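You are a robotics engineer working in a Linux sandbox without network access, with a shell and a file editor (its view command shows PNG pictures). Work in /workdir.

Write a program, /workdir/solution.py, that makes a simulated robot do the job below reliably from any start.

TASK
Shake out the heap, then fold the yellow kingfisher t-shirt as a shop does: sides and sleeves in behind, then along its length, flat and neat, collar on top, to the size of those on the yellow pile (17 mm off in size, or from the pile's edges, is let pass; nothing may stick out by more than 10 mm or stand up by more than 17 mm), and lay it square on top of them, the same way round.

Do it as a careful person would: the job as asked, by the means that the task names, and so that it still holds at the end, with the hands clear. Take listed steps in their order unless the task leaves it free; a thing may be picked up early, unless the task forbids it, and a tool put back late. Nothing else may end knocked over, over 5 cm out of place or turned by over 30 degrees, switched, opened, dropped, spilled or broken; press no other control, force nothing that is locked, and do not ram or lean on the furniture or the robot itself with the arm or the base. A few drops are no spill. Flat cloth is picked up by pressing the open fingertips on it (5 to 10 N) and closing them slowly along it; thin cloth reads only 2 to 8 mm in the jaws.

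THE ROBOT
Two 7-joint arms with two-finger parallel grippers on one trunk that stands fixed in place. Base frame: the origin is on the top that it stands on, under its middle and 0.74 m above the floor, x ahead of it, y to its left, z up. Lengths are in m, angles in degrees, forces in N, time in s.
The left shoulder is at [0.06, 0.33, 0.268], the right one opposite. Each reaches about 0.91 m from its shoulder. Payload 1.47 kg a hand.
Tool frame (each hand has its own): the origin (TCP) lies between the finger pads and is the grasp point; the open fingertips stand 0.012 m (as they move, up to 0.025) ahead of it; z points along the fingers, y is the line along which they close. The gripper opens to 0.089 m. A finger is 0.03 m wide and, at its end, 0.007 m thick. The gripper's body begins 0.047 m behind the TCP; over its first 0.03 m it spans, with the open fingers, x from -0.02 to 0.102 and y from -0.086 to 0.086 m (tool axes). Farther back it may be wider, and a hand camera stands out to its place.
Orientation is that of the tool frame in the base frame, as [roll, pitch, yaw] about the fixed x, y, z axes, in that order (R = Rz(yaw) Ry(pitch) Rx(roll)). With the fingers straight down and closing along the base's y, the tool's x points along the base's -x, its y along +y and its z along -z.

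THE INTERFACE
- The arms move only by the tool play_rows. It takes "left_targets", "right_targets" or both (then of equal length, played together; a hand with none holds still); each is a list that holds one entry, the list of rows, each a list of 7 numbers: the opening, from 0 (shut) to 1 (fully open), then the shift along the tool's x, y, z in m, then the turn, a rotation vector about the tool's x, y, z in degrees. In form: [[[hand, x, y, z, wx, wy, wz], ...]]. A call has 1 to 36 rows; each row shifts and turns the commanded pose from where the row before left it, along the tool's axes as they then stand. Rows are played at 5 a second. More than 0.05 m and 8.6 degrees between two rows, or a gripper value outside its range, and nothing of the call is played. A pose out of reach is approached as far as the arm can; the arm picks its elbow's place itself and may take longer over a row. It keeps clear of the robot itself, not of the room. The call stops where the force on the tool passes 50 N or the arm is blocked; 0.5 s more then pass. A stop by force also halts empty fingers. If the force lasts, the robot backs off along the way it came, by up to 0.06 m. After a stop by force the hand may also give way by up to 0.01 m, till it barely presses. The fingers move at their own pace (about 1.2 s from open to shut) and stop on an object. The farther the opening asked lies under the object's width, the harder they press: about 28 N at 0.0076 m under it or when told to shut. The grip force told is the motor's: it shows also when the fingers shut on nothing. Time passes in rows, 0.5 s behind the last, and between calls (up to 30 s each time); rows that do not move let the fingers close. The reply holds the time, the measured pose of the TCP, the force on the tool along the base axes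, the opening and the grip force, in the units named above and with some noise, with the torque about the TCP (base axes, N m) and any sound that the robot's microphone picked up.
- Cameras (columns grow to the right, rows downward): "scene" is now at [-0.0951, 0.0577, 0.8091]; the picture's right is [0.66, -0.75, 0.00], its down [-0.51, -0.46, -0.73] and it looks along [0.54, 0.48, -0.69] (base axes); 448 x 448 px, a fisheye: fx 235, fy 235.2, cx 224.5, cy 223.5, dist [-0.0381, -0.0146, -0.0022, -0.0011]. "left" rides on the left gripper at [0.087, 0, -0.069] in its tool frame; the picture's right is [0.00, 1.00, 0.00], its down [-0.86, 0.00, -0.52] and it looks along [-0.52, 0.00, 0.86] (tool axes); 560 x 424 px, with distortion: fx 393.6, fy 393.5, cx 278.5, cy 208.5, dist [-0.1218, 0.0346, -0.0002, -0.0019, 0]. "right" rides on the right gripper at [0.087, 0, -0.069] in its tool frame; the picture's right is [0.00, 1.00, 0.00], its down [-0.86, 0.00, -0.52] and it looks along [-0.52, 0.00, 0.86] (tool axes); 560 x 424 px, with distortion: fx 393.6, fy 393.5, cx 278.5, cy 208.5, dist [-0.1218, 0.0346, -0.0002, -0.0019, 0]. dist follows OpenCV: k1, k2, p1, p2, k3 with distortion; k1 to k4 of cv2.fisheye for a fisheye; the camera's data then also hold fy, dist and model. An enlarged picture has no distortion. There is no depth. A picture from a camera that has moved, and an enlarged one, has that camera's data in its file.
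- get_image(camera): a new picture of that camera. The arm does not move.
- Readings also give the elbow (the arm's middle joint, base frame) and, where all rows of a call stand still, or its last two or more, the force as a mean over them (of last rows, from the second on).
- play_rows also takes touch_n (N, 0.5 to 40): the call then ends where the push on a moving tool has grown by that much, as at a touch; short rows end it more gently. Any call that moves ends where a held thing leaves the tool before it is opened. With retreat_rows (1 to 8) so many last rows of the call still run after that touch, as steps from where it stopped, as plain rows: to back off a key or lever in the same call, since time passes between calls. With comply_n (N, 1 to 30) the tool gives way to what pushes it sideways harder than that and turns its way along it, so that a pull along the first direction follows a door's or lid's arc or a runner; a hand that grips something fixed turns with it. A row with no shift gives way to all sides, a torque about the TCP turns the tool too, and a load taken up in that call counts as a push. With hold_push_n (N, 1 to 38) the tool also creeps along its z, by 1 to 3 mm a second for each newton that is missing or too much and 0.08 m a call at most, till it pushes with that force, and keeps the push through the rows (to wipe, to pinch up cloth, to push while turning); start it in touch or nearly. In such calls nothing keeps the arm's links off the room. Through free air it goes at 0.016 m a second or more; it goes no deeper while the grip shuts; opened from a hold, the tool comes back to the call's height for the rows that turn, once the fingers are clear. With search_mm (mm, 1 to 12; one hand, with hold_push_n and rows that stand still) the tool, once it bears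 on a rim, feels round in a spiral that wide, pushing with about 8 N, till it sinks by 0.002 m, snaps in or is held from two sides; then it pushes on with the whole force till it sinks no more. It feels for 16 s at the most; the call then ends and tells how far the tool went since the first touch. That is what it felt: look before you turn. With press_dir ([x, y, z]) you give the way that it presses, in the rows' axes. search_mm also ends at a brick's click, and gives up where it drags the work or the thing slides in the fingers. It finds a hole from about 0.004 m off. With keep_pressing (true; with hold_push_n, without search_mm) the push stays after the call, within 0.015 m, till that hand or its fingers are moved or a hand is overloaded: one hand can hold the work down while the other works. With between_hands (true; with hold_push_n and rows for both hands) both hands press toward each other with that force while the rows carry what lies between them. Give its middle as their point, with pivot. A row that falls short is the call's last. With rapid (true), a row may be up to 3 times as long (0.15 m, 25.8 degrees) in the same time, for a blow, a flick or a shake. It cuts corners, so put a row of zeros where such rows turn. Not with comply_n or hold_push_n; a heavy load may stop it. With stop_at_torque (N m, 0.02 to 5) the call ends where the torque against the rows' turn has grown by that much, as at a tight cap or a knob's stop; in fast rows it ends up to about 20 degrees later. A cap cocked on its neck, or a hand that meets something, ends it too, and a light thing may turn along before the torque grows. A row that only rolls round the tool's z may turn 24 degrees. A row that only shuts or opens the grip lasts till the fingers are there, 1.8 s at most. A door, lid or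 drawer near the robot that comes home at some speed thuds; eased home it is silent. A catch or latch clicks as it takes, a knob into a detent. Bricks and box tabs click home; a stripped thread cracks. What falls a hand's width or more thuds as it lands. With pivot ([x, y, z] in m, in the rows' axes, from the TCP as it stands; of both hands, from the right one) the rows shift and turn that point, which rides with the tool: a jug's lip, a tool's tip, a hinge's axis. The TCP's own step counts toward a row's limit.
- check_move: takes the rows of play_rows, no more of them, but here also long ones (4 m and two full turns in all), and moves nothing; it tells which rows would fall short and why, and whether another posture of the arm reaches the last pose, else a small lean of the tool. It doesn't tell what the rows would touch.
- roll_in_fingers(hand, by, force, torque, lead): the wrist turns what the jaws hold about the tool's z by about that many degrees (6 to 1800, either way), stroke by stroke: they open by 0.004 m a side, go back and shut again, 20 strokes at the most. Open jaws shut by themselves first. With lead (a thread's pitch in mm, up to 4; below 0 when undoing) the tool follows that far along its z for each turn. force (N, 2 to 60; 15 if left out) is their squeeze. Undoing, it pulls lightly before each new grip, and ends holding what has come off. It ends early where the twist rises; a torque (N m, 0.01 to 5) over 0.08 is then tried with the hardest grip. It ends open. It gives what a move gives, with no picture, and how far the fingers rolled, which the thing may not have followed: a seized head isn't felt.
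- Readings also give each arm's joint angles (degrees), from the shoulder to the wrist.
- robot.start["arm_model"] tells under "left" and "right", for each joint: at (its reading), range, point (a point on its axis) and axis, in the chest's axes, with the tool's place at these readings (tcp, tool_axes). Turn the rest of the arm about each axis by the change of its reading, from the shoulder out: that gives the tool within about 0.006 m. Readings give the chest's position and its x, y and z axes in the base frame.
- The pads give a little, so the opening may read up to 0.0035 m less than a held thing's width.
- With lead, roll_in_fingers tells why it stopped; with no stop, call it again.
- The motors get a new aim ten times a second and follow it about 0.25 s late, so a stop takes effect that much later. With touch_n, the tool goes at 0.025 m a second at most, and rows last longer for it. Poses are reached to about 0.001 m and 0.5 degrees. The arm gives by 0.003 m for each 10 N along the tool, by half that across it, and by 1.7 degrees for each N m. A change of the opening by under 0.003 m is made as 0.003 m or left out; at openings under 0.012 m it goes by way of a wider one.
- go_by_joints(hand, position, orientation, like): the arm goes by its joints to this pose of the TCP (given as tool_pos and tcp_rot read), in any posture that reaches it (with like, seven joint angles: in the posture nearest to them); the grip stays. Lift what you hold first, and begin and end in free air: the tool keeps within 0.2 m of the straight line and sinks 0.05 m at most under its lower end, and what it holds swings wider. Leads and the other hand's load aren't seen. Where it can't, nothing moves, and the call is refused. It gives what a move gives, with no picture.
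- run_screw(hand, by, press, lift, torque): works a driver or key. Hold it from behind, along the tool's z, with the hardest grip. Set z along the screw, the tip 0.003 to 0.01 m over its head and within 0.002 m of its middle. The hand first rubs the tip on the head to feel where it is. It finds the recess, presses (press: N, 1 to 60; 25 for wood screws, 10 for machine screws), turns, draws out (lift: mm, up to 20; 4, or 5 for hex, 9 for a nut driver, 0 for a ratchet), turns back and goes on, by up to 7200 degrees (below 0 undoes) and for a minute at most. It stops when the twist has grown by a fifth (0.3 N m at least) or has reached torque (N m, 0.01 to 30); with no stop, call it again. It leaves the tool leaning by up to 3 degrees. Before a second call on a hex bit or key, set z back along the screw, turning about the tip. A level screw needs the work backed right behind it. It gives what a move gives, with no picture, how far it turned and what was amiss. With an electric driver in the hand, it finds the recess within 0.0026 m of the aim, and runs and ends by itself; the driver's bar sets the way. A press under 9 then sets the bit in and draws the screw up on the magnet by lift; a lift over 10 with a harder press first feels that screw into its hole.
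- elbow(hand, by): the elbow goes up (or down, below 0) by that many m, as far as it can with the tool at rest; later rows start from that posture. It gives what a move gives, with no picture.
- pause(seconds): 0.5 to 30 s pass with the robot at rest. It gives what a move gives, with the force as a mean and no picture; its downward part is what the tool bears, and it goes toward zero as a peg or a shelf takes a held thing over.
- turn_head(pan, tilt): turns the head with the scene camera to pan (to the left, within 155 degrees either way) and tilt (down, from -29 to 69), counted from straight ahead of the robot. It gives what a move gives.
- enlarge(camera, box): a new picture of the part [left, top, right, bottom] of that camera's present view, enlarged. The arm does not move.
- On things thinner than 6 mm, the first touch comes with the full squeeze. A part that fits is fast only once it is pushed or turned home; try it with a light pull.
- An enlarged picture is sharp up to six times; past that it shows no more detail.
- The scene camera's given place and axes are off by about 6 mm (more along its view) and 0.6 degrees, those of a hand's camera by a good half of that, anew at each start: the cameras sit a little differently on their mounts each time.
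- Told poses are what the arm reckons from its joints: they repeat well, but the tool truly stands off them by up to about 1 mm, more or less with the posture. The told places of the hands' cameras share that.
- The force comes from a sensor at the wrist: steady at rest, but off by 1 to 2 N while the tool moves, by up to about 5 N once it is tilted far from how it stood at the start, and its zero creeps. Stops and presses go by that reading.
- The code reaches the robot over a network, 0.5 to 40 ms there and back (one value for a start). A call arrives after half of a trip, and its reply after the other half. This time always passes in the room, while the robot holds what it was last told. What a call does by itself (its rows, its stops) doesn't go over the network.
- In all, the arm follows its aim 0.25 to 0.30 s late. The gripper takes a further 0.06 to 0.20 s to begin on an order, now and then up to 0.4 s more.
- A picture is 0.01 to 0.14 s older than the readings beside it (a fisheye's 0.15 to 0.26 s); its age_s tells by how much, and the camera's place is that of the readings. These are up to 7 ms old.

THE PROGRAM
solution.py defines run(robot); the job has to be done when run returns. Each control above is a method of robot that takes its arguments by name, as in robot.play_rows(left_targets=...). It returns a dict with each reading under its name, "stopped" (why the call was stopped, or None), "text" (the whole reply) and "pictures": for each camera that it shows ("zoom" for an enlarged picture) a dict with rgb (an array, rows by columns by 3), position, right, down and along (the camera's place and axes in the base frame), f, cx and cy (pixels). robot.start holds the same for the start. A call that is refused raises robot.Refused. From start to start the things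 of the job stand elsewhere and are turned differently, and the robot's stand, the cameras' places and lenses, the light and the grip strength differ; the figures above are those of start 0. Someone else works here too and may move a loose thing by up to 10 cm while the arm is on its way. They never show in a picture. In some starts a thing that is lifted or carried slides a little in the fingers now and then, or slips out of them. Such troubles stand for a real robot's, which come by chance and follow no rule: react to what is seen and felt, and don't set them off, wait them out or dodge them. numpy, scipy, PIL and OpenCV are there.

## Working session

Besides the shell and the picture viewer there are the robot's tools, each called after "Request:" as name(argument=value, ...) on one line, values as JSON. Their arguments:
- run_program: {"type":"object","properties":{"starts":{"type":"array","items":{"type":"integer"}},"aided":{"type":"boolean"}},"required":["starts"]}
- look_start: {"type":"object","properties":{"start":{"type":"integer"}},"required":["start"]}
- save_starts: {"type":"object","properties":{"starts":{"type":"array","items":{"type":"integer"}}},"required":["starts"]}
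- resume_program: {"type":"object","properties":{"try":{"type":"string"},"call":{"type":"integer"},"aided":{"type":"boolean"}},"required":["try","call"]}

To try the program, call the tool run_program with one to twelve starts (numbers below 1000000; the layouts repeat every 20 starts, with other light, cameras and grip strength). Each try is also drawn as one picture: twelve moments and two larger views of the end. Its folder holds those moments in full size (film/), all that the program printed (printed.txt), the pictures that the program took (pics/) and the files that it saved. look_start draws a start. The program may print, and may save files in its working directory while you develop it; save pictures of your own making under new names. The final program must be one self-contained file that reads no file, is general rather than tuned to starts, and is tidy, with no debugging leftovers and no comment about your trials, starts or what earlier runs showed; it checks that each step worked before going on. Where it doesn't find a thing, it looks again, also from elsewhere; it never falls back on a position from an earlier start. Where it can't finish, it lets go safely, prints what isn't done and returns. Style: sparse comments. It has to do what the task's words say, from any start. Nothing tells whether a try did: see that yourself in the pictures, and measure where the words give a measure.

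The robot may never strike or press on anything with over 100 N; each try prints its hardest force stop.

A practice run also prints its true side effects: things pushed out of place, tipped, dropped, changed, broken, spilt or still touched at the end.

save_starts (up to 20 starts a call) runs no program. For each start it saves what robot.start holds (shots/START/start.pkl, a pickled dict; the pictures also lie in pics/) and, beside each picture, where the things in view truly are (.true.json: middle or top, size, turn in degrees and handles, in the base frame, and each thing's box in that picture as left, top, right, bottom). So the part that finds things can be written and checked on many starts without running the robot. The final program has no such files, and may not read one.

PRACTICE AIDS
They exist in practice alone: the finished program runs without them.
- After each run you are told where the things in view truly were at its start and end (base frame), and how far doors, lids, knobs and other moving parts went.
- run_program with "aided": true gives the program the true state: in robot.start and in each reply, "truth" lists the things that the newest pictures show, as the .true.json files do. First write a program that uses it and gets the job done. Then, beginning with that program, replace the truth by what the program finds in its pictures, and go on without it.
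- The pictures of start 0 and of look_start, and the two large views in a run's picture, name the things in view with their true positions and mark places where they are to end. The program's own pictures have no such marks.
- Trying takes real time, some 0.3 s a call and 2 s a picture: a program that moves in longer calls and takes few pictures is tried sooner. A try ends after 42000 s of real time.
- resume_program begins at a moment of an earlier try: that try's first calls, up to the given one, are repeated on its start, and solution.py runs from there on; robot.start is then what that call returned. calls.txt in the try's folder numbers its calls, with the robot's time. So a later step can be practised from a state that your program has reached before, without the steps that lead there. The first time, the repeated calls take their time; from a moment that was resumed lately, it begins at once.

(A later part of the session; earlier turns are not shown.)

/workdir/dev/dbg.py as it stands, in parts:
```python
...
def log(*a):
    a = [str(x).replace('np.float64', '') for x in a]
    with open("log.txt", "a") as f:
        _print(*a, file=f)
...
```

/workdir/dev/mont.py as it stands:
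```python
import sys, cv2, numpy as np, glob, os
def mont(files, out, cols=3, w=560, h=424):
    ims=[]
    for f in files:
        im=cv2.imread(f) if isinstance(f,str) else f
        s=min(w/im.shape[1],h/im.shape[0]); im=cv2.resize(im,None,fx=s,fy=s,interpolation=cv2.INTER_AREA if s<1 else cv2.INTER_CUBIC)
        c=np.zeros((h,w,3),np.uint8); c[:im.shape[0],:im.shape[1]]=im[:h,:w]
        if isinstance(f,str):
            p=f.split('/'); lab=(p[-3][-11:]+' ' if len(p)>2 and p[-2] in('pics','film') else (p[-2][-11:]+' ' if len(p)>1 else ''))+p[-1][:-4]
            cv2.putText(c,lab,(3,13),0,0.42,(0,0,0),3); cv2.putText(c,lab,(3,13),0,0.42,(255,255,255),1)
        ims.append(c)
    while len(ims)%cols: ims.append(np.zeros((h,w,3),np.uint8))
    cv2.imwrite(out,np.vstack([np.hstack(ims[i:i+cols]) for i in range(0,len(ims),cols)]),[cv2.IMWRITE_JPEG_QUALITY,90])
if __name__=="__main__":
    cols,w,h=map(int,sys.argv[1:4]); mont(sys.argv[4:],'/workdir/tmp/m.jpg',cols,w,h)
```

View /workdir/tmp/m.jpg

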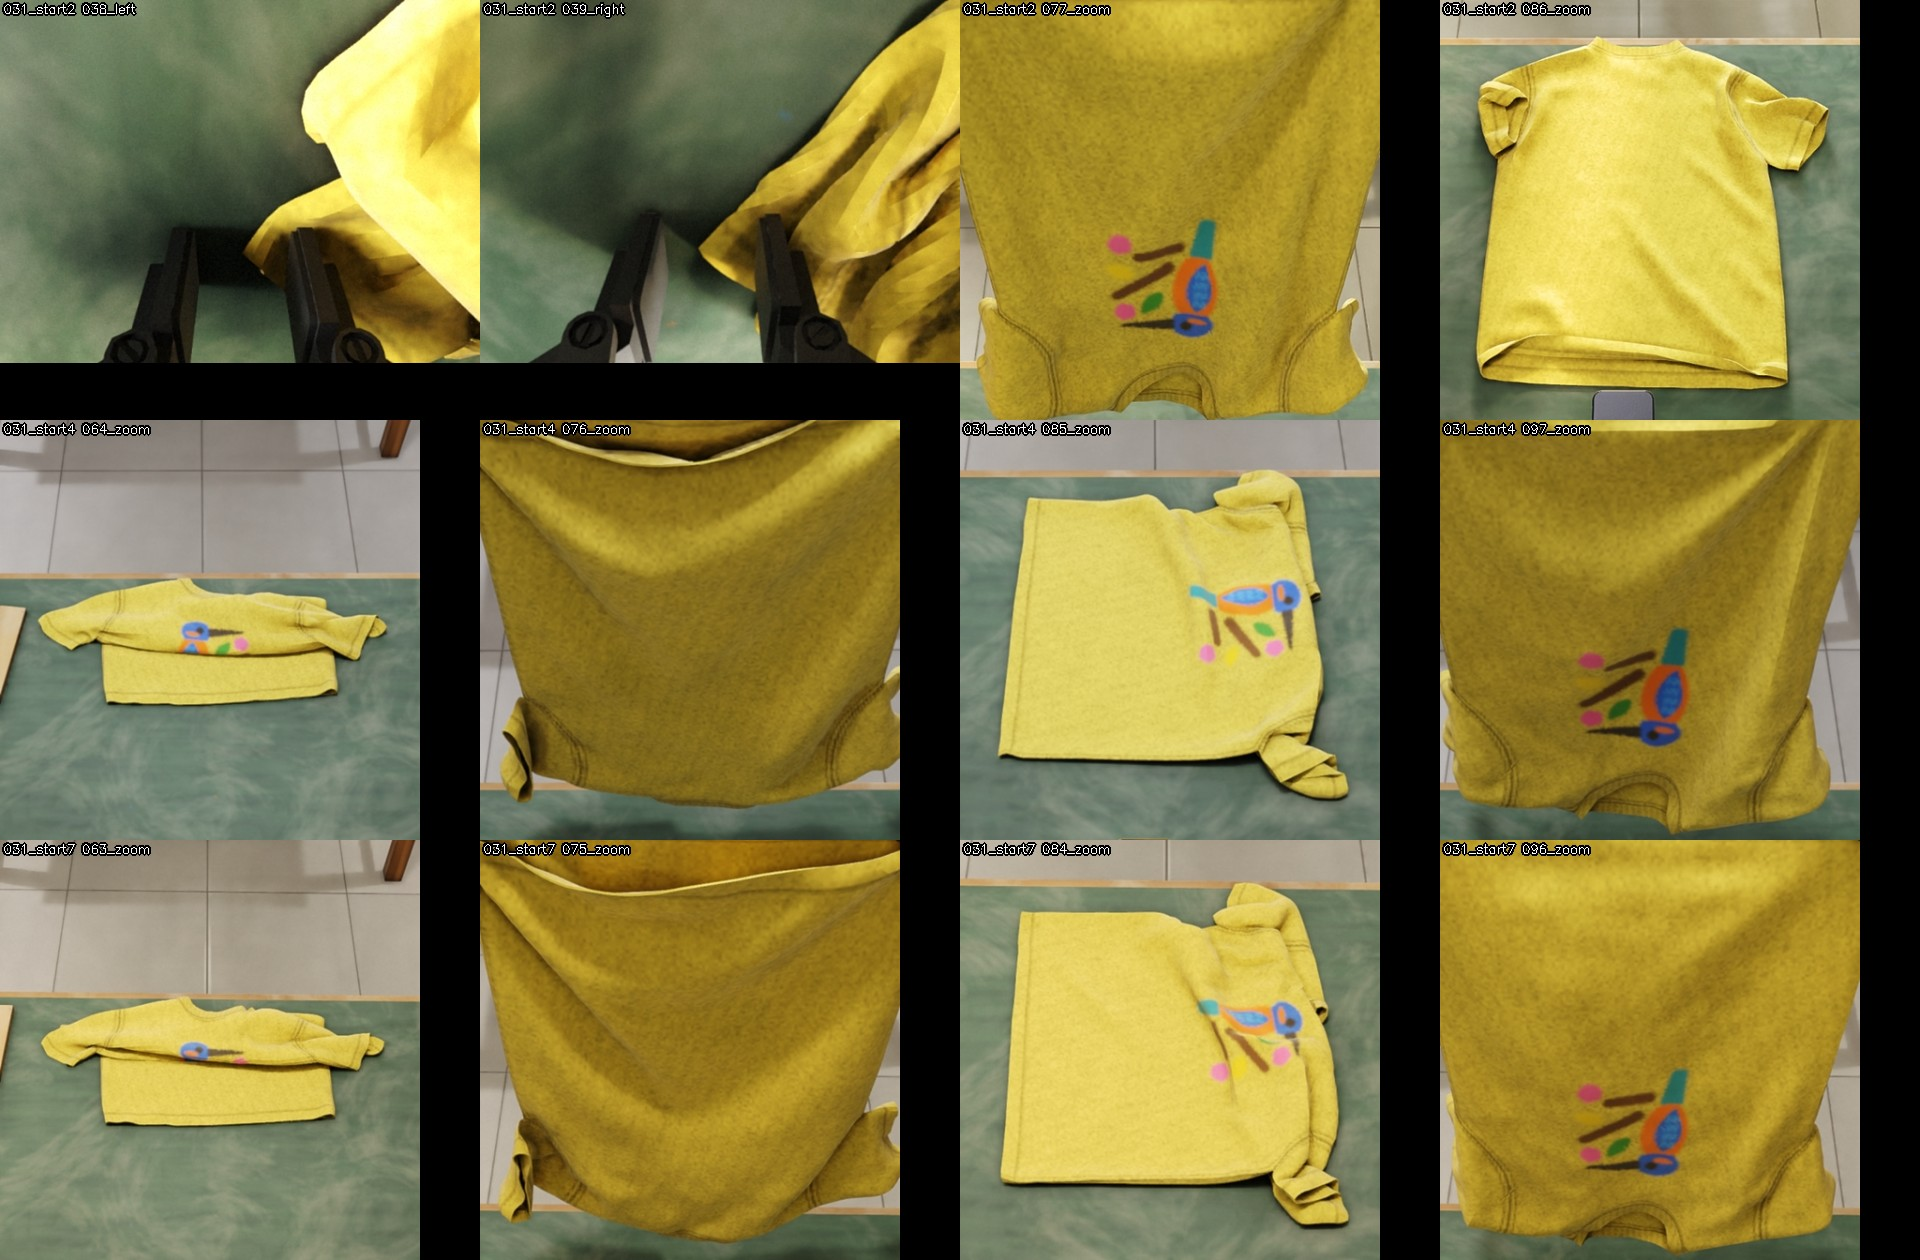

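```bash
cd /workdir && python3 - <<'E'
import re,glob
for d in sorted(glob.glob('runs/03[01]_*'))+['runs/029_start3']:
    L=open(d+'/log.txt').read().split('\n'); out=[]
    for i,l in enumerate(L):
        if l.startswith('STATE before'): out.append('\n  ['+l.split()[2]+']')
        m=re.match(r'## (pressed|shut|stretched|hem laid|folded|drawn|half|collar folded|lifted|laid)',l)
        if m:
            v=[re.search(r'F \[(.*?)\] op (\S+) (\S+)',L[i+k]).groups() for k in(1,2)]
            if m[1]=='pressed': out.append('| P%s/%s'%tuple(x[0].split(', ')[2] for x in v))
            else: out.append(m[1][:4]+' '+'/'.join('%.1f(%d)'%(float(x[1])*1000,float(x[2])) for x in v))
    print(d,' '.join(out))
E
```

```text
runs/030_start0 
  [spread] | P3.9/4.7 shut 2.4(8)/2.0(12) stre 2.7(9)/2.4(13) | P4.2/7.4 shut 3.1(19)/3.7(21) hem  3.1(19)/3.7(20) | P0.4/0.1 shut 32.0(0)/31.6(0)
runs/030_start1 
  [spread] | P2.4/2.8 shut 2.4(23)/2.4(10) stre 2.4(22)/2.4(11) | P6.4/7.8 shut 3.2(21)/2.0(26) stre 3.2(20)/2.0(25) | P5.4/8.1 shut 2.8(25)/2.4(17) stre 2.8(25)/2.4(17) | P5.2/8.1 shut 2.8(22)/2.4(21) hem  2.8(22)/2.0(21) | P6.4/2.8 shut 2.0(21)/2.4(28) hem  2.0(20)/2.0(27) 
  [sleeves] | P4.4/3.9 shut 2.4(12)/2.0(27) | P4.3/5.2 shut 2.4(22)/2.4(22) 
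  [right] | P3.5/2.9 shut 2.4(21)/2.4(28) fold 2.4(21)/2.4(28) 
  [left] | P4.3/3.4 shut 3.2(13)/2.4(23) fold 2.8(12)/2.4(23) 
  [up] | P4.5/5.1 shut 2.8(8)/1.6(19) draw 2.4(7)/1.6(19) half 2.4(6)/1.6(19) coll 2.4(7)/1.6(20) 
  [stack] | P4.5/4.6 shut 4.4(28)/6.8(15) lift 4.0(27)/4.8(27) laid 3.6(27)/4.4(27) 
  [smooth] 
  [views]
runs/030_start5 
  [spread] | P5.2/4.0 shut 2.4(20)/2.4(7) stre 2.1(20)/2.4(7) | P5.5/9.2 shut 3.3(23)/2.4(22) stre 3.3(24)/2.4(22) | P6.0/4.7 shut 8.1(3)/2.4(19) stre 3.9(25)/2.4(19) | P3.1/8.4 shut 2.1(27)/2.1(27) hem  2.1(27)/1.5(28) | P4.0/3.9 shut 2.1(28)/2.1(25) hem  1.5(27)/2.1(25) | P0.1/0.5 shut 29.1(0)/28.8(0)
runs/031_start2 
  [spread] | P4.1/3.0 shut 2.4(7)/2.4(10) stre 2.4(7)/2.7(10) | P3.2/5.0 shut 2.4(14)/2.0(21) hem  2.0(14)/2.0(21) 
  [sleeves] | P2.6/3.0 shut 2.4(22)/2.4(18) | P3.0/2.8 shut 2.4(19)/2.4(14) 
  [right] | P3.9/4.4 shut 2.4(21)/3.1(19) fold 2.4(20)/2.7(18) 
  [left] | P5.8/2.8 shut 3.1(27)/2.4(11) fold 3.1(28)/2.0(10) 
  [up] | P4.8/4.0 shut 0.0(0)/2.0(7) | P3.5/8.1 shut 0.7(6)/2.0(7) | P1.3/8.2 shut 3.1(6)/2.0(7) draw 2.7(5)/2.0(6) half 2.7(5)/2.0(6) coll 2.7(5)/2.0(6) 
  [stack] | P8.8/10.4 shut 3.7(27)/6.1(14) lift 2.7(27)/5.1(28) laid 2.7(27)/4.8(26) 
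  [smooth] 
  [views]
runs/031_start4 
  [spread] | P2.4/4.0 shut 2.9(5)/2.0(19) stre 2.9(5)/2.4(20) | P6.0/5.4 shut 5.3(3)/2.9(19) hem  2.0(20)/2.4(20) | P7.1/2.3 shut 2.4(20)/2.0(20) hem  2.4(19)/2.0(20) 
  [sleeves] 
  [right] | P2.8/1.9 shut 4.0(3)/2.9(19) fold 2.4(19)/2.9(20) 
  [left] | P5.7/2.6 shut 0.0(16)/2.4(14) | P28.4/7.9 shut 1.5(3)/2.4(13)
runs/031_start6 
  [spread] | P6.0/1.4 shut 2.7(4)/2.5(17) stre 2.7(5)/2.0(17) | P6.0/3.7 shut 6.5(2)/2.0(13)
runs/031_start7 
  [spread] | P2.8/5.5 shut 2.0(24)/2.4(6) stre 2.0(23)/2.8(7) | P8.0/5.0 shut 2.0(20)/2.0(20) hem  2.0(20)/2.0(19) | P5.5/2.7 shut 2.4(25)/2.0(19) hem  2.4(25)/2.0(20) 
  [sleeves] 
  [right] | P5.6/4.4 shut 2.4(17)/2.8(25) fold 2.4(17)/2.4(24) 
  [left] | P2.9/4.7 shut 2.8(21)/2.4(18) fold 2.8(21)/2.4(18) 
  [up] | P4.7/5.1 shut 3.2(21)/1.3(18) draw 2.8(21)/1.3(18)
runs/029_start3 
  [up] | P4.6/4.7 shut 2.4(9)/2.4(15) draw 2.4(9)/2.0(25) half 2.4(9)/2.0(26) coll 2.4(9)/2.0(25) 
  [stack] | P5.4/3.0 shut 7.1(19)/6.8(15) lift 6.1(16)/4.8(25) laid 6.1(17)/4.8(26)
```

```bash
cd /workdir && a=runs/031_start2/pics && r=runs/031_start7/pics && ls runs/030_start1/pics/*_left.png | tail -12 | tr '\n' ' '; python3 dev/mont.py 3 600 454 $a/177_left.png $a/183_left.png $a/187_left.png $a/178_right.png $r/160_left.png $r/161_right.png $a/072_left.png $a/073_right.png $a/195_left.png; grep -A12 -E "^strip" runs/031_start2/log.txt | cut -c1-170
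```

```text
runs/030_start1/pics/244_left.png runs/030_start1/pics/253_left.png runs/030_start1/pics/267_left.png runs/030_start1/pics/269_left.png runs/030_start1/pics/275_left.png runs/030_start1/pics/282_left.png runs/030_start1/pics/285_left.png runs/030_start1/pics/292_left.png runs/030_start1/pics/298_left.png runs/030_start1/pics/301_left.png runs/030_start1/pics/307_left.png runs/030_start1/pics/309_left.png strip [ 0.11 -0.01] -0.8 0.1836 0.4413 [(0.02, (0.0893), (-0.0888)), (0.1, (0.0913), (-0.0928)), (0.2, (0.0933), (-0.0914)), (0.3, (0.0919), (-0.0915)), (0.35, (0.0912), 
held {'left': array([0.41505277, 0.06632521]), 'right': array([ 0.40675971, -0.06889142])} 0.04
   rooms [0.022 0.015 0.035]
stage room 0.015 {'left': ([-18.0, 29.0, 50.0, 104.0, -25.0, 60.0, 131.0], (0.0)), 'right': ([-23.0, 21.0, 50.0, 111.0, -20.0, 56.0, 127.0], (0.0))}
## pressed t=257.5 real=1536 
    l [0.5452, 0.0511, 0.0278] [269.0, -3.0, 0.0] F [-1.2, 0.4, 4.8] op 0.0333 1.0 elb 0.2877 
    r [0.534, -0.085, 0.0267] [89.0, -3.0, 0.0] F [0.0, -0.7, 4.0] op 0.0333 0.8 elb 0.277 
    T [[0.116, -0.033, 0.016], [0.115, 0.01, 0.017], [0.418, -0.026, 0.018], [0.447, 0.035, 0.005]] neck [0.539, -0.006, 0.002] open 0.52 top 0.033
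## shut t=260.0 real=1582 
    l [0.5311, 0.0501, 0.0283] [269.0, -3.0, 0.0] F [1.3, -0.1, 7.4] op 0.0 0.1 elb 0.28 [-4.3, 39.6, 38.8, 106.4, -31.4, 47.3, 140.3]
    r [0.5203, -0.0833, 0.0276] [89.0, -3.0, 0.0] F [2.5, 0.0, 7.8] op 0.002 7.1 elb 0.2678 [-9.9, 36.1, 40.3, 112.9, -30.7, 44.5, 138.8]
    T [[0.117, -0.033, 0.016], [0.116, 0.01, 0.017], [0.419, -0.026, 0.018], [0.448, 0.034, 0.005]] neck [0.527, -0.008, 0.004] open 0.5 top 0.033
MISS ['left']
```

View /workdir/tmp/m.jpg

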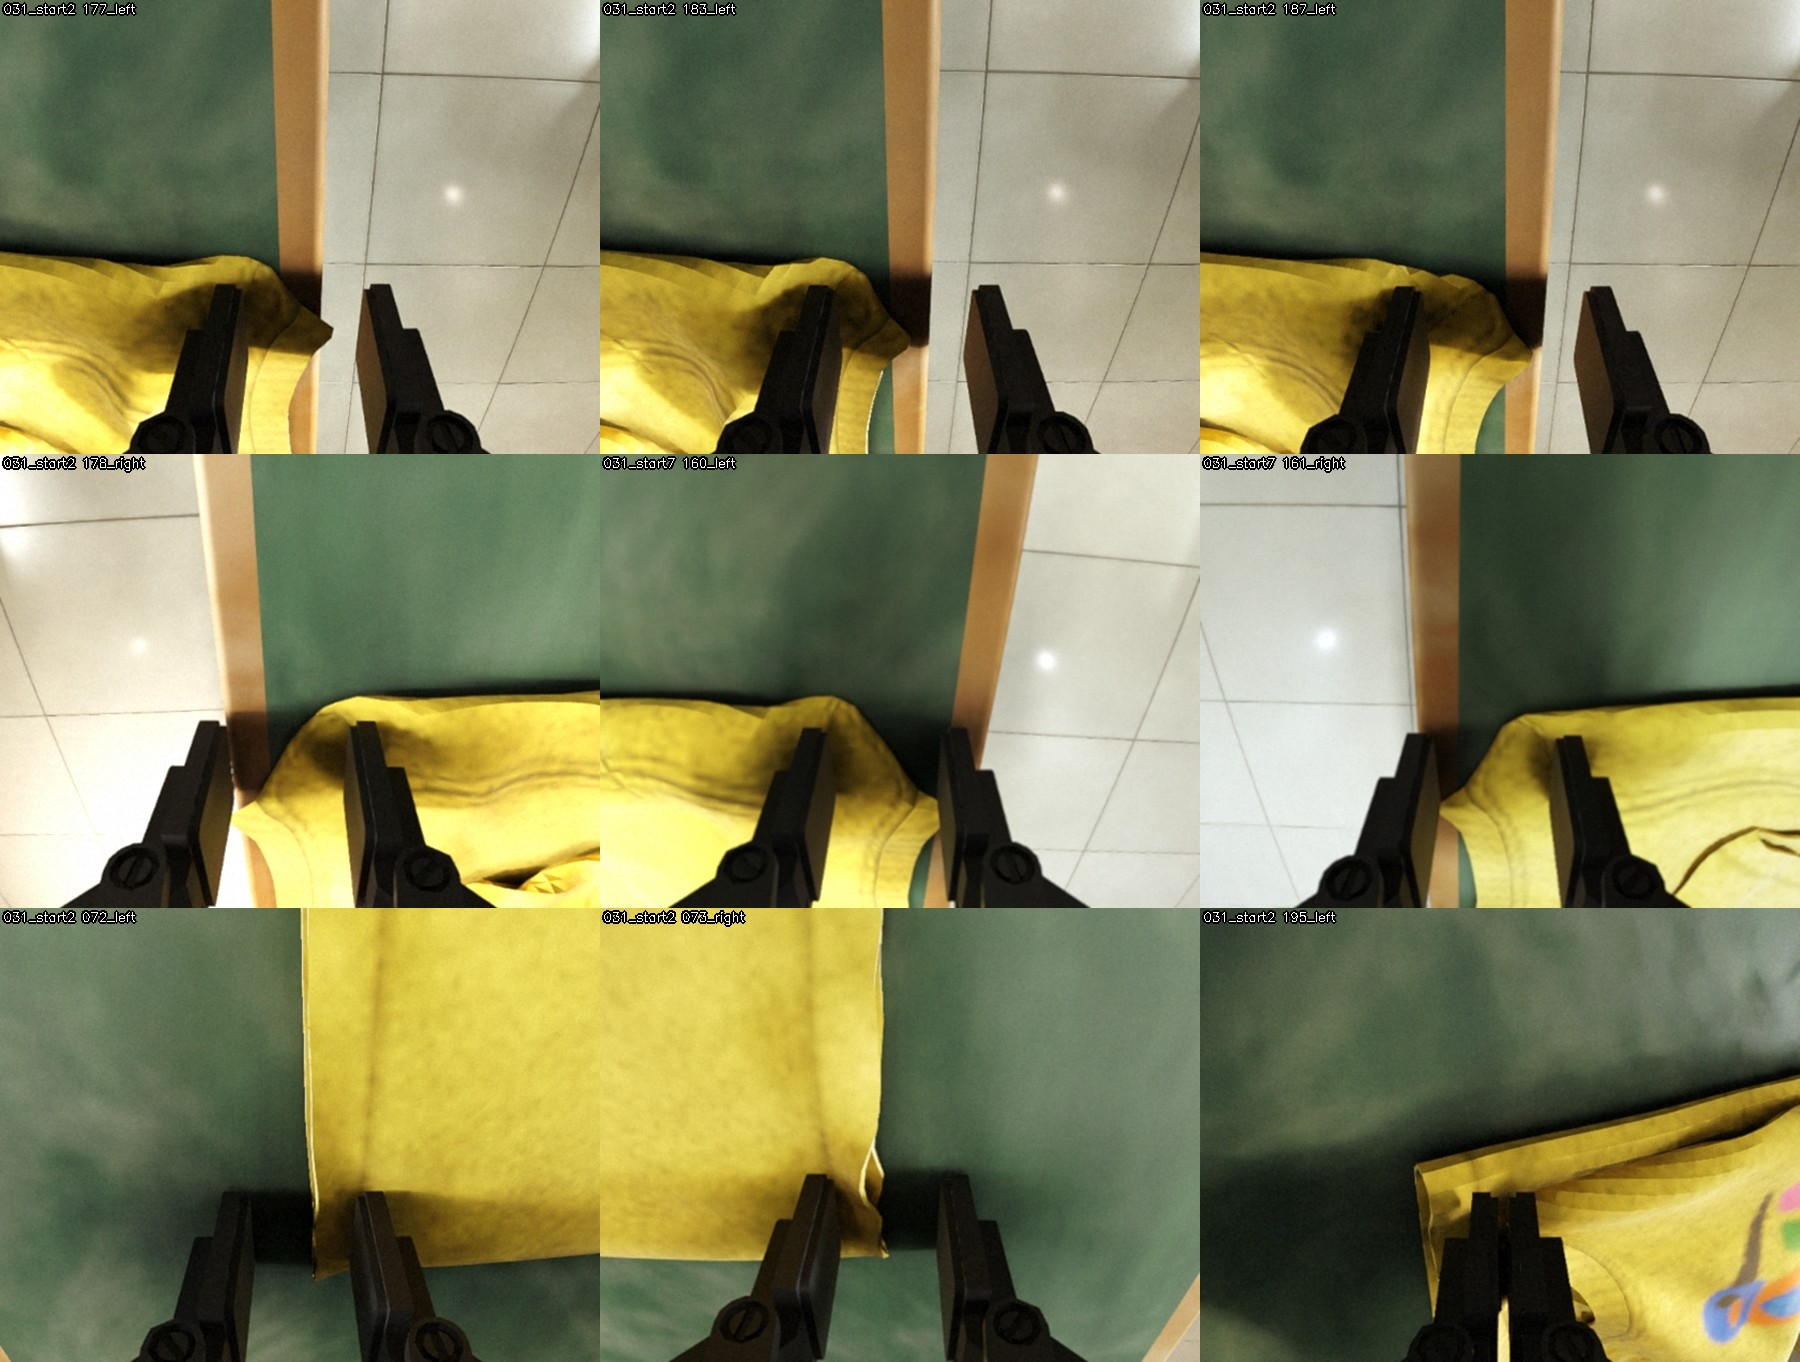

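```bash
cd /workdir && grep -A34 -E "^## drawn" runs/031_start2/log.txt | cut -c1-190 | grep -v rooms; grep -A20 -E "^## drawn" runs/030_start1/log.txt | grep -E "T |hem now|##"| cut -c1-190; cat dev/mock.py tmp/dry.py tmp/t18.py dev/mk.sh
```

```text
## drawn t=270.9 real=1720 
    l [0.6661, 0.0498, 0.0637] [269.0, -0.0, -0.0] F [-0.5, -0.4, -0.8] op 0.0027 5.7 elb 0.324 
    r [0.6554, -0.0866, 0.0641] [89.0, -0.0, 0.0] F [0.4, 0.0, -0.1] op 0.002 6.9 elb 0.314 
    T [[0.257, -0.005, 0.016], [0.259, 0.038, 0.017], [0.558, -0.023, 0.016], [0.593, 0.035, 0.012]] neck [0.661, -0.01, 0.047] open 0.5 top 0.056
## half t=273.9 real=1746 
    l [0.4123, 0.0517, 0.1041] [269.0, 10.0, -0.0] F [-0.2, -0.2, -0.5] op 0.0027 5.6 elb 0.1232 
    r [0.4017, -0.0828, 0.1053] [89.0, 10.0, -0.0] F [0.6, -0.2, 0.2] op 0.002 6.9 elb 0.084 
    T [[0.257, -0.005, 0.016], [0.259, 0.039, 0.018], [0.5, -0.025, 0.021], [0.476, 0.036, 0.037]] neck [0.406, -0.006, 0.085] open 0.35 top 0.097
hem now [0.26036338 0.01559284] 2.0605322068899383 [array([0.25263947, 0.10621153]), array([ 0.26808729, -0.07502585])]
## collar folded t=276.6 real=1771 
    l [0.236, 0.0809, 0.0439] [272.0, 20.0, 1.0] F [0.1, -0.2, 0.0] op 0.0027 5.6 elb -0.023 
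    r [0.2484, -0.0549, 0.0436] [92.0, 20.0, 1.0] F [0.5, -0.4, 0.0] op 0.002 6.9 elb -0.0189 
    T [[0.234, -0.014, 0.015], [0.232, 0.034, 0.017], [0.391, -0.002, 0.019], [0.337, 0.066, 0.021]] neck [0.242, 0.021, 0.025] open 0.27 top 0.053
## survey t=289.2 real=1794 
    l [0.4001, 0.4698, 0.2997] [180.0, 0.0, 0.0] F [-0.4, 0.1, -0.1] op 0.0303 0.1 elb 0.0042 
    r [0.3997, -0.47, 0.2997] [180.0, 0.0, 0.0] F [0.1, -0.2, 0.2] op 0.0299 0.0 elb 0.0041 
    T [[0.233, -0.014, 0.015], [0.23, 0.032, 0.017], [0.391, -0.002, 0.019], [0.338, 0.066, 0.021]] neck [0.237, 0.021, 0.013] open 0.27 top 0.049
before crease [array([0.2218, 0.0077]), (0.1837), (0.2214)]
stage room 0.080 {'right': ([44.0, 17.0, 0.0, 109.0, -0.0, 55.0, 41.0], (0.0))}
## patted t=303.1 real=1840 
    l [0.4003, 0.4695, 0.2997] [180.0, 0.0, 0.0] F [-0.5, -0.2, -0.4] op 0.0303 0.1 elb 0.0042 
    r [0.4505, -0.0546, 0.1567] [182.0, 0.0, 0.0] F [0.5, 0.1, -0.6] op 0.0136 0.0 elb 0.1281 
    T [[0.233, -0.014, 0.015], [0.23, 0.032, 0.017], [0.392, -0.004, 0.017], [0.34, 0.066, 0.021]] neck [0.244, 0.02, 0.009] open 0.28 top 0.036
STATE before stack clock 303.1 {'fix': {'scene': [0.004864, -0.008423, -0.005467, 0.000983, 0.007904, -0.001999], 'left': [-0.00158, -0.002777, 0.002637, -0.002019, 0.007289, -0.003697], 'ri
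stage room 0.093 {'left': ([-35.0, -19.0, 0.0, 112.0, 16.0, 99.0, -125.0], (0.0))}
stage room 0.080 {'left': ([-17.0, -30.0, 0.0, 122.0, 19.0, 94.0, -107.0], (0.0))}
height 0.046 0.8774619507327064
pile [0.3658 0.4003] 4.4 [0.2183 0.1811 0.046 ]
## survey t=312.0 real=1849 
    l [0.4006, 0.4699, 0.3] [180.0, -0.0, 0.0] F [-0.8, -0.1, -0.1] op 0.0303 0.0 elb 0.0058 
    r [0.4, -0.4698, 0.3] [180.0, -0.0, 0.0] F [0.4, -0.1, -0.3] op 0.0136 0.0 elb 0.0052 
    T [[0.233, -0.014, 0.015], [0.23, 0.032, 0.017], [0.392, -0.004, 0.017], [0.34, 0.066, 0.021]] neck [0.244, 0.02, 0.009] open 0.28 top 0.036
stage room 0.093 {'left': ([32.0, -29.0, 0.0, 125.0, 17.0, 74.0, -61.0], (0.0))}
package [0.3312 0.0165] 4.5 0.1857 0.2246 hem [-0.07068338  0.00458983]
## drawn t=366.5 real=2466 
    T [[0.263, -0.031, 0.016], [0.249, 0.019, 0.017], [0.573, -0.046, 0.025], [0.563, -0.024, 0.004]] neck [0.659, -0.003, 0.044] open 0.52 top 0.051
## half t=368.9 real=2490 
    T [[0.263, -0.031, 0.016], [0.249, 0.019, 0.017], [0.483, -0.043, 0.012], [0.481, -0.024, 0.035]] neck [0.41, 0.0, 0.086] open 0.35 top 0.093
hem now [ 0.24495186 -0.00934711] -0.6423647784413831 [array([0.24605715, 0.08016526]), array([ 0.24384657, -0.09885949])]
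## collar folded t=371.8 real=2518 
    T [[0.248, -0.034, 0.014], [0.232, 0.017, 0.016], [0.409, -0.011, 0.012], [0.361, -0.013, 0.016]] neck [0.243, 0.005, 0.027] open 0.26 top 0.041
## survey t=383.8 real=2546 
    T [[0.249, -0.032, 0.015], [0.232, 0.017, 0.015], [0.409, -0.011, 0.011], [0.362, -0.013, 0.016]] neck [0.236, 0.002, 0.026] open 0.27 top 0.04
## patted t=395.8 real=2602 
import sys,glob,json,pickle,cv2,numpy as np; sys.path.insert(0,'/workdir/dev')
import fake
from scipy.spatial.transform import Rotation as Rot
def pic(path):
    d=json.load(open(path[:-4]+'.json')); d['rgb']=cv2.imread(path)[:,:,::-1].copy(); return d
class Mock:
    class Refused(Exception): pass
    def __init__(s):
        s.start=pickle.load(open('/workdir/shots/0/start.pkl','rb')); s.r={k:v for k,v in s.start.items() if k!='pictures'}; s.scene=None; s.hand=None; s.rows=0; s.t=0
    def reply(s): return dict(s.r,stopped=None,text='',pictures={},clock=s.t)
    def settle(s,h,p,o,like):
        m=fake.sol() if not hasattr(s,'arms') else None
        if m: s.arms={k:m.Arm(k,s.start['arm_model'][k],np.array(s.start['chest position'])) for k in m.HANDS}
        return s.arms[h].toward(np.array([like],float),np.array(p),Rot.from_euler('xyz',o,degrees=True).as_matrix()[None],20)[0][0].tolist()
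    def turn_head(s,**k): return s.reply()
    def go_by_joints(s,hand,position,orientation,like):
        s.r[hand+'_tool_pos']=list(position); s.r[hand+'_tcp_rot']=list(orientation); s.r[hand+'_joint angles']=s.settle(hand,position,orientation,like); return s.reply()
    def play_rows(s,rapid=False,**k):
        ns=set()
        for h in ('left','right'):
            if h+'_targets' not in k: continue
            rows=k[h+'_targets'][0]; assert 1<=len(rows)<=36; ns.add(len(rows))
            p=np.array(s.r[h+'_tool_pos'],float); R=Rot.from_euler('xyz',s.r[h+'_tcp_rot'],degrees=True)
            for r in rows:
                assert np.linalg.norm(r[1:4])<=0.05*(3 if rapid else 1) and np.linalg.norm(r[4:])<=8.6*(3 if rapid else 1) and 0<=r[0]<=1,r
                p=p+R.apply(r[1:4]); R=R*Rot.from_rotvec(r[4:],degrees=True); assert p[2]>0.012,p
                if not hasattr(s,'arms'):
                    m=fake.sol(); s.arms={k:m.Arm(k,s.start['arm_model'][k],np.array(s.start['chest position'])) for k in m.HANDS}
                A=s.arms[h]; q,miss=A.toward(np.array([s.r[h+'_joint angles']],float),p,R.as_matrix()[None],4); s.r[h+'_joint angles']=q[0].tolist()
                el=A.balls(q)[0,3,0]; lim=np.minimum(q-A.range[:,0],A.range[:,1]-q)[0]
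                if el<-0.118 or miss[0]>0.002 or lim.min()<2: print('   !',h,'t=%.1f'%s.t,p.round(3),'elbow %.3f miss %.3f'%(el,miss[0]),q[0].round())
            s.r[h+'_tool_pos']=p.tolist(); s.r[h+'_tcp_rot']=R.as_euler('xyz',degrees=True).tolist(); s.r[h+'_opening']=max(0.003,r[0]*0.0887)
        assert len(ns)==1; s.t+=0.2*ns.pop()+0.5
        return s.reply()
    def get_image(s,camera):
        return dict(s.reply(),pictures={camera:pic(s.scene if camera=='scene' else s.hand.pop(0) if len(s.hand)>1 else s.hand[0])})
    def enlarge(s,camera,box): return dict(s.reply(),pictures={'zoom':pic(s.scene)})
import sys; sys.path.insert(0,'/workdir/dev')
from mock import *
m=fake.sol(); m.show=lambda b,t='',q=0: print('##',t,round(b.last['clock'],1)); m.dbg_look=lambda b,h:0
r=Mock(); j=m.Folder(r); j.fix=pickle.load(open('tmp/fix.pkl','rb'))[0]
P='runs/023_start0/pics/'
r.scene=P+'006_zoom.png'; j.head=j.look('scene')
r.hand=[P+'028_left.png',P+'025_left.png']; j.find_pile()
j.pile=j.pile._replace(top=0.054,width=0.178,length=0.217); j.find_pile=lambda:0
r.hand=[P+'020_left.png']; j.survey(); print(j.lies_flat()); j.shake_out()
z=lambda d:sorted(glob.glob('runs/%s/pics/*zoom.png'%d))
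r.scene=z('004_start0')[-1]; j.survey(); print(j.lies_flat()); print(j.lay_by_hem(*m.find_hem(j.outline),75))
r.scene=z('017_start0')[1]; j.survey(); print(j.lies_flat()); j.sleeves_out()
r.scene=z('018_start0')[0]; j.fold_side(-1)
r.scene=z('018_start0')[1]; j.fold_side(1)
r.scene=z('004_start0')[-1]; j.survey(); m.print_share=lambda *a:0; print(j.lay_by_hem(*m.find_hem(j.outline),75))
import sys,ast; sys.path.insert(0,'/workdir/dev')
from mock import *
import mont
m=fake.sol()
def state(run):
    l=[l for l in open('runs/%s/log.txt'%run) if l.startswith('STATE')][0]; return ast.literal_eval(l[l.index('{'):])
def job(run):
    r=Mock(); j=m.Folder(r); S=state(run); j.fix={k:np.array(v) for k,v in S['fix'].items()}
    o,a,*rest=S['pile']; j.pile=m.Pile(m.Frame(o,a),*rest); return j
def cam(j,run,n):
    f=glob.glob('runs/%s/pics/%03d_*.png'%(run,n))[0]; name={'zoom':'scene'}.get(f[:-4].split('_')[-1],f[:-4].split('_')[-1])
    return m.Cam(pic(f),name,0.0887).corrected(j.fix[name])
def draw(c,o,z,pts=()):
    rgb,_=m.plan_view(c,c.rgb,z); im=np.ascontiguousarray(rgb[:,:,::-1].astype(np.uint8))
    for p in o: i,k=((p-m.CORNER)/m.CELL).round().astype(int); im[i,k]=(255,0,0)
    for n,p in enumerate(pts): i,k=((p-m.CORNER)/m.CELL).round().astype(int); cv2.circle(im,(int(k),int(i)),5,[(0,0,255),(255,0,255)][n%2],-1)
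    return fake.top(im[40:620,200:800])
if __name__=="__main__":
    ims=[]
    for run,ns in (('030_start0',(26,62,83)),('030_start5',(26,61,88,114,134,153)),('030_start1',(157,238,273))):
        j=job(run)
        for n in ns:
            c=cam(j,run,n); o=m.blobs(j.loose_cloth(c,0.005))[0]; ims.append(draw(c,o,0.005,[p for p,a in m.far_ends(o)]))
    f,l,w=m.folded_shirt(m.hull(o)); print(f.origin,f.angle,l,w)
    mont.mont(ims,'tmp/m.jpg',6,320,310)
#!/bin/sh
cd /workdir; cat dev/base.py dev/arm.py dev/stage.py dev/see.py dev/job.py dev/dbg.py "$@" > solution.py; python3 -m py_compile solution.py
```

```bash
cd /workdir && for d in 028_start3 029_start3 030_start1; do echo == $d; grep -E "^(package|hem now|before crease|LAYERS|REPORT|held)" runs/$d/log.txt | cut -c1-260; grep -A3 -E "^## (half|collar folded|patted)" runs/$d/log.txt | grep -E "T " | tail -4| cut -c1-170; done; ls runs/029_start3/pics/*.png | xargs -n1 basename | tr '\n' ' '; a=runs/031_start2/pics; b=runs/030_start1/pics; python3 dev/mont.py 4 480 364 $a/226_left.png $a/227_right.png $a/229_left.png $a/230_right.png $b/275_left.png $b/282_left.png $b/283_right.png $b/285_left.png $b/298_left.png $b/301_left.png $b/307_left.png $b/309_left.png
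```

```text
== 028_start3
held {'left': array([0.41276924, 0.07774927]), 'right': array([ 0.40499848, -0.07734037])} 0.02063070636099773
hem now [ 0.23783326 -0.00674852] -2.066140895084608 [array([0.24089968, 0.08540351]), array([ 0.23476684, -0.09890054])]
before crease [array([ 0.2281, -0.0057]), (0.1917), (0.2228)]
package [ 0.3411 -0.0084] -1.2 0.1977 0.2255 hem [-0.10325183 -0.00062672]
    T [[0.254, -0.033, 0.011], [0.244, 0.016, 0.018], [0.474, -0.052, 0.005], [0.466, -0.003, 0.03]] neck [0.393, -0.008, 0.086] open 0.35 top 0.101
    T [[0.245, -0.034, 0.01], [0.237, 0.016, 0.018], [0.384, -0.037, 0.008], [0.361, 0.006, 0.029]] neck [0.244, 0.0, 0.019] open 0.28 top 0.041
    T [[0.246, -0.034, 0.009], [0.238, 0.015, 0.018], [0.387, -0.036, 0.006], [0.367, 0.007, 0.028]] neck [0.251, -0.002, 0.009] open 0.29 top 0.034
== 029_start3
held {'left': array([0.41277233, 0.0777602 ]), 'right': array([ 0.40501231, -0.07732962])} 0.04
hem now [ 0.24760058 -0.0013593 ] -2.2508824599110895 [array([0.25127695, 0.09133295]), array([ 0.24392421, -0.09405156])]
before crease [array([ 0.2291, -0.0018]), (0.1937), (0.2189)]
package [ 0.3363 -0.0041] -2.1 0.1996 0.2226 hem [-0.08874655 -0.00042672]
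    T [[0.262, -0.028, 0.011], [0.254, 0.022, 0.018], [0.476, -0.053, 0.005], [0.477, -0.004, 0.033]] neck [0.412, -0.01, 0.087] open 0.35 top 0.101
    T [[0.249, -0.028, 0.009], [0.24, 0.023, 0.016], [0.381, -0.031, 0.006], [0.35, 0.01, 0.026]] neck [0.233, 0.006, 0.02] open 0.28 top 0.04
    T [[0.249, -0.028, 0.009], [0.241, 0.02, 0.017], [0.381, -0.031, 0.005], [0.351, 0.01, 0.026]] neck [0.237, 0.005, 0.01] open 0.29 top 0.033
== 030_start1
held {'left': array([0.4088072 , 0.07529956]), 'right': array([ 0.40142852, -0.07156764])} 0.04
hem now [ 0.24495186 -0.00934711] -0.6423647784413831 [array([0.24605715, 0.08016526]), array([ 0.24384657, -0.09885949])]
before crease [array([ 0.2289, -0.0118]), (0.1846), (0.2145)]
package [ 0.3347 -0.0091] 2.9 0.1885 0.2184 hem [-0.08962015  0.00418616]
REPORT pile [0.341, 0.427, 0.043] 96.0 corners [[106.0, -104.0], [104.0, 84.0], [-84.0, 80.0], [-90.0, -80.0]] neck [-98.  16.] own [[-72.0, -17.0], [-94.0, 22.0], [79.0, -9.0], [36.0, -17.0]] top 0.094 centre [19. -7.] 0.067
REPORT pile [0.341, 0.427, 0.043] 96.0 corners [[106.0, -105.0], [103.0, 82.0], [-86.0, 78.0], [-93.0, -85.0]] neck [-103.   16.] own [[-74.0, -18.0], [-95.0, 17.0], [77.0, -11.0], [34.0, -19.0]] top 0.094 centre [17. -9.] 0.067
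    T [[0.263, -0.031, 0.016], [0.249, 0.019, 0.017], [0.483, -0.043, 0.012], [0.481, -0.024, 0.035]] neck [0.41, 0.0, 0.086] open 0.35 top 0.093
    T [[0.248, -0.034, 0.014], [0.232, 0.017, 0.016], [0.409, -0.011, 0.012], [0.361, -0.013, 0.016]] neck [0.243, 0.005, 0.027] open 0.26 top 0.041
    T [[0.254, -0.032, 0.014], [0.233, 0.016, 0.016], [0.411, -0.009, 0.01], [0.364, -0.012, 0.016]] neck [0.241, 0.0, 0.021] open 0.27 top 0.038
    T [[0.269, 0.401, 0.059], [0.245, 0.434, 0.062], [0.419, 0.424, 0.064], [0.377, 0.412, 0.07]] neck [0.237, 0.432, 0.064] open 0.27 top 0.094
151_scene.png 154_scene.png 155_zoom.png 159_zoom.png 162_left.png 163_right.png 166_zoom.png 168_zoom.png 170_left.png 171_right.png 177_scene.png 178_zoom.png 186_left.png 188_left.png 190_scene.png 191_zoom.png 193_left.png 200_zoom.png 203_left.png 204_right.png 206_left.png 207_right.png 209_zoom.png 212_left.png 213_right.png 216_scene.png 
```

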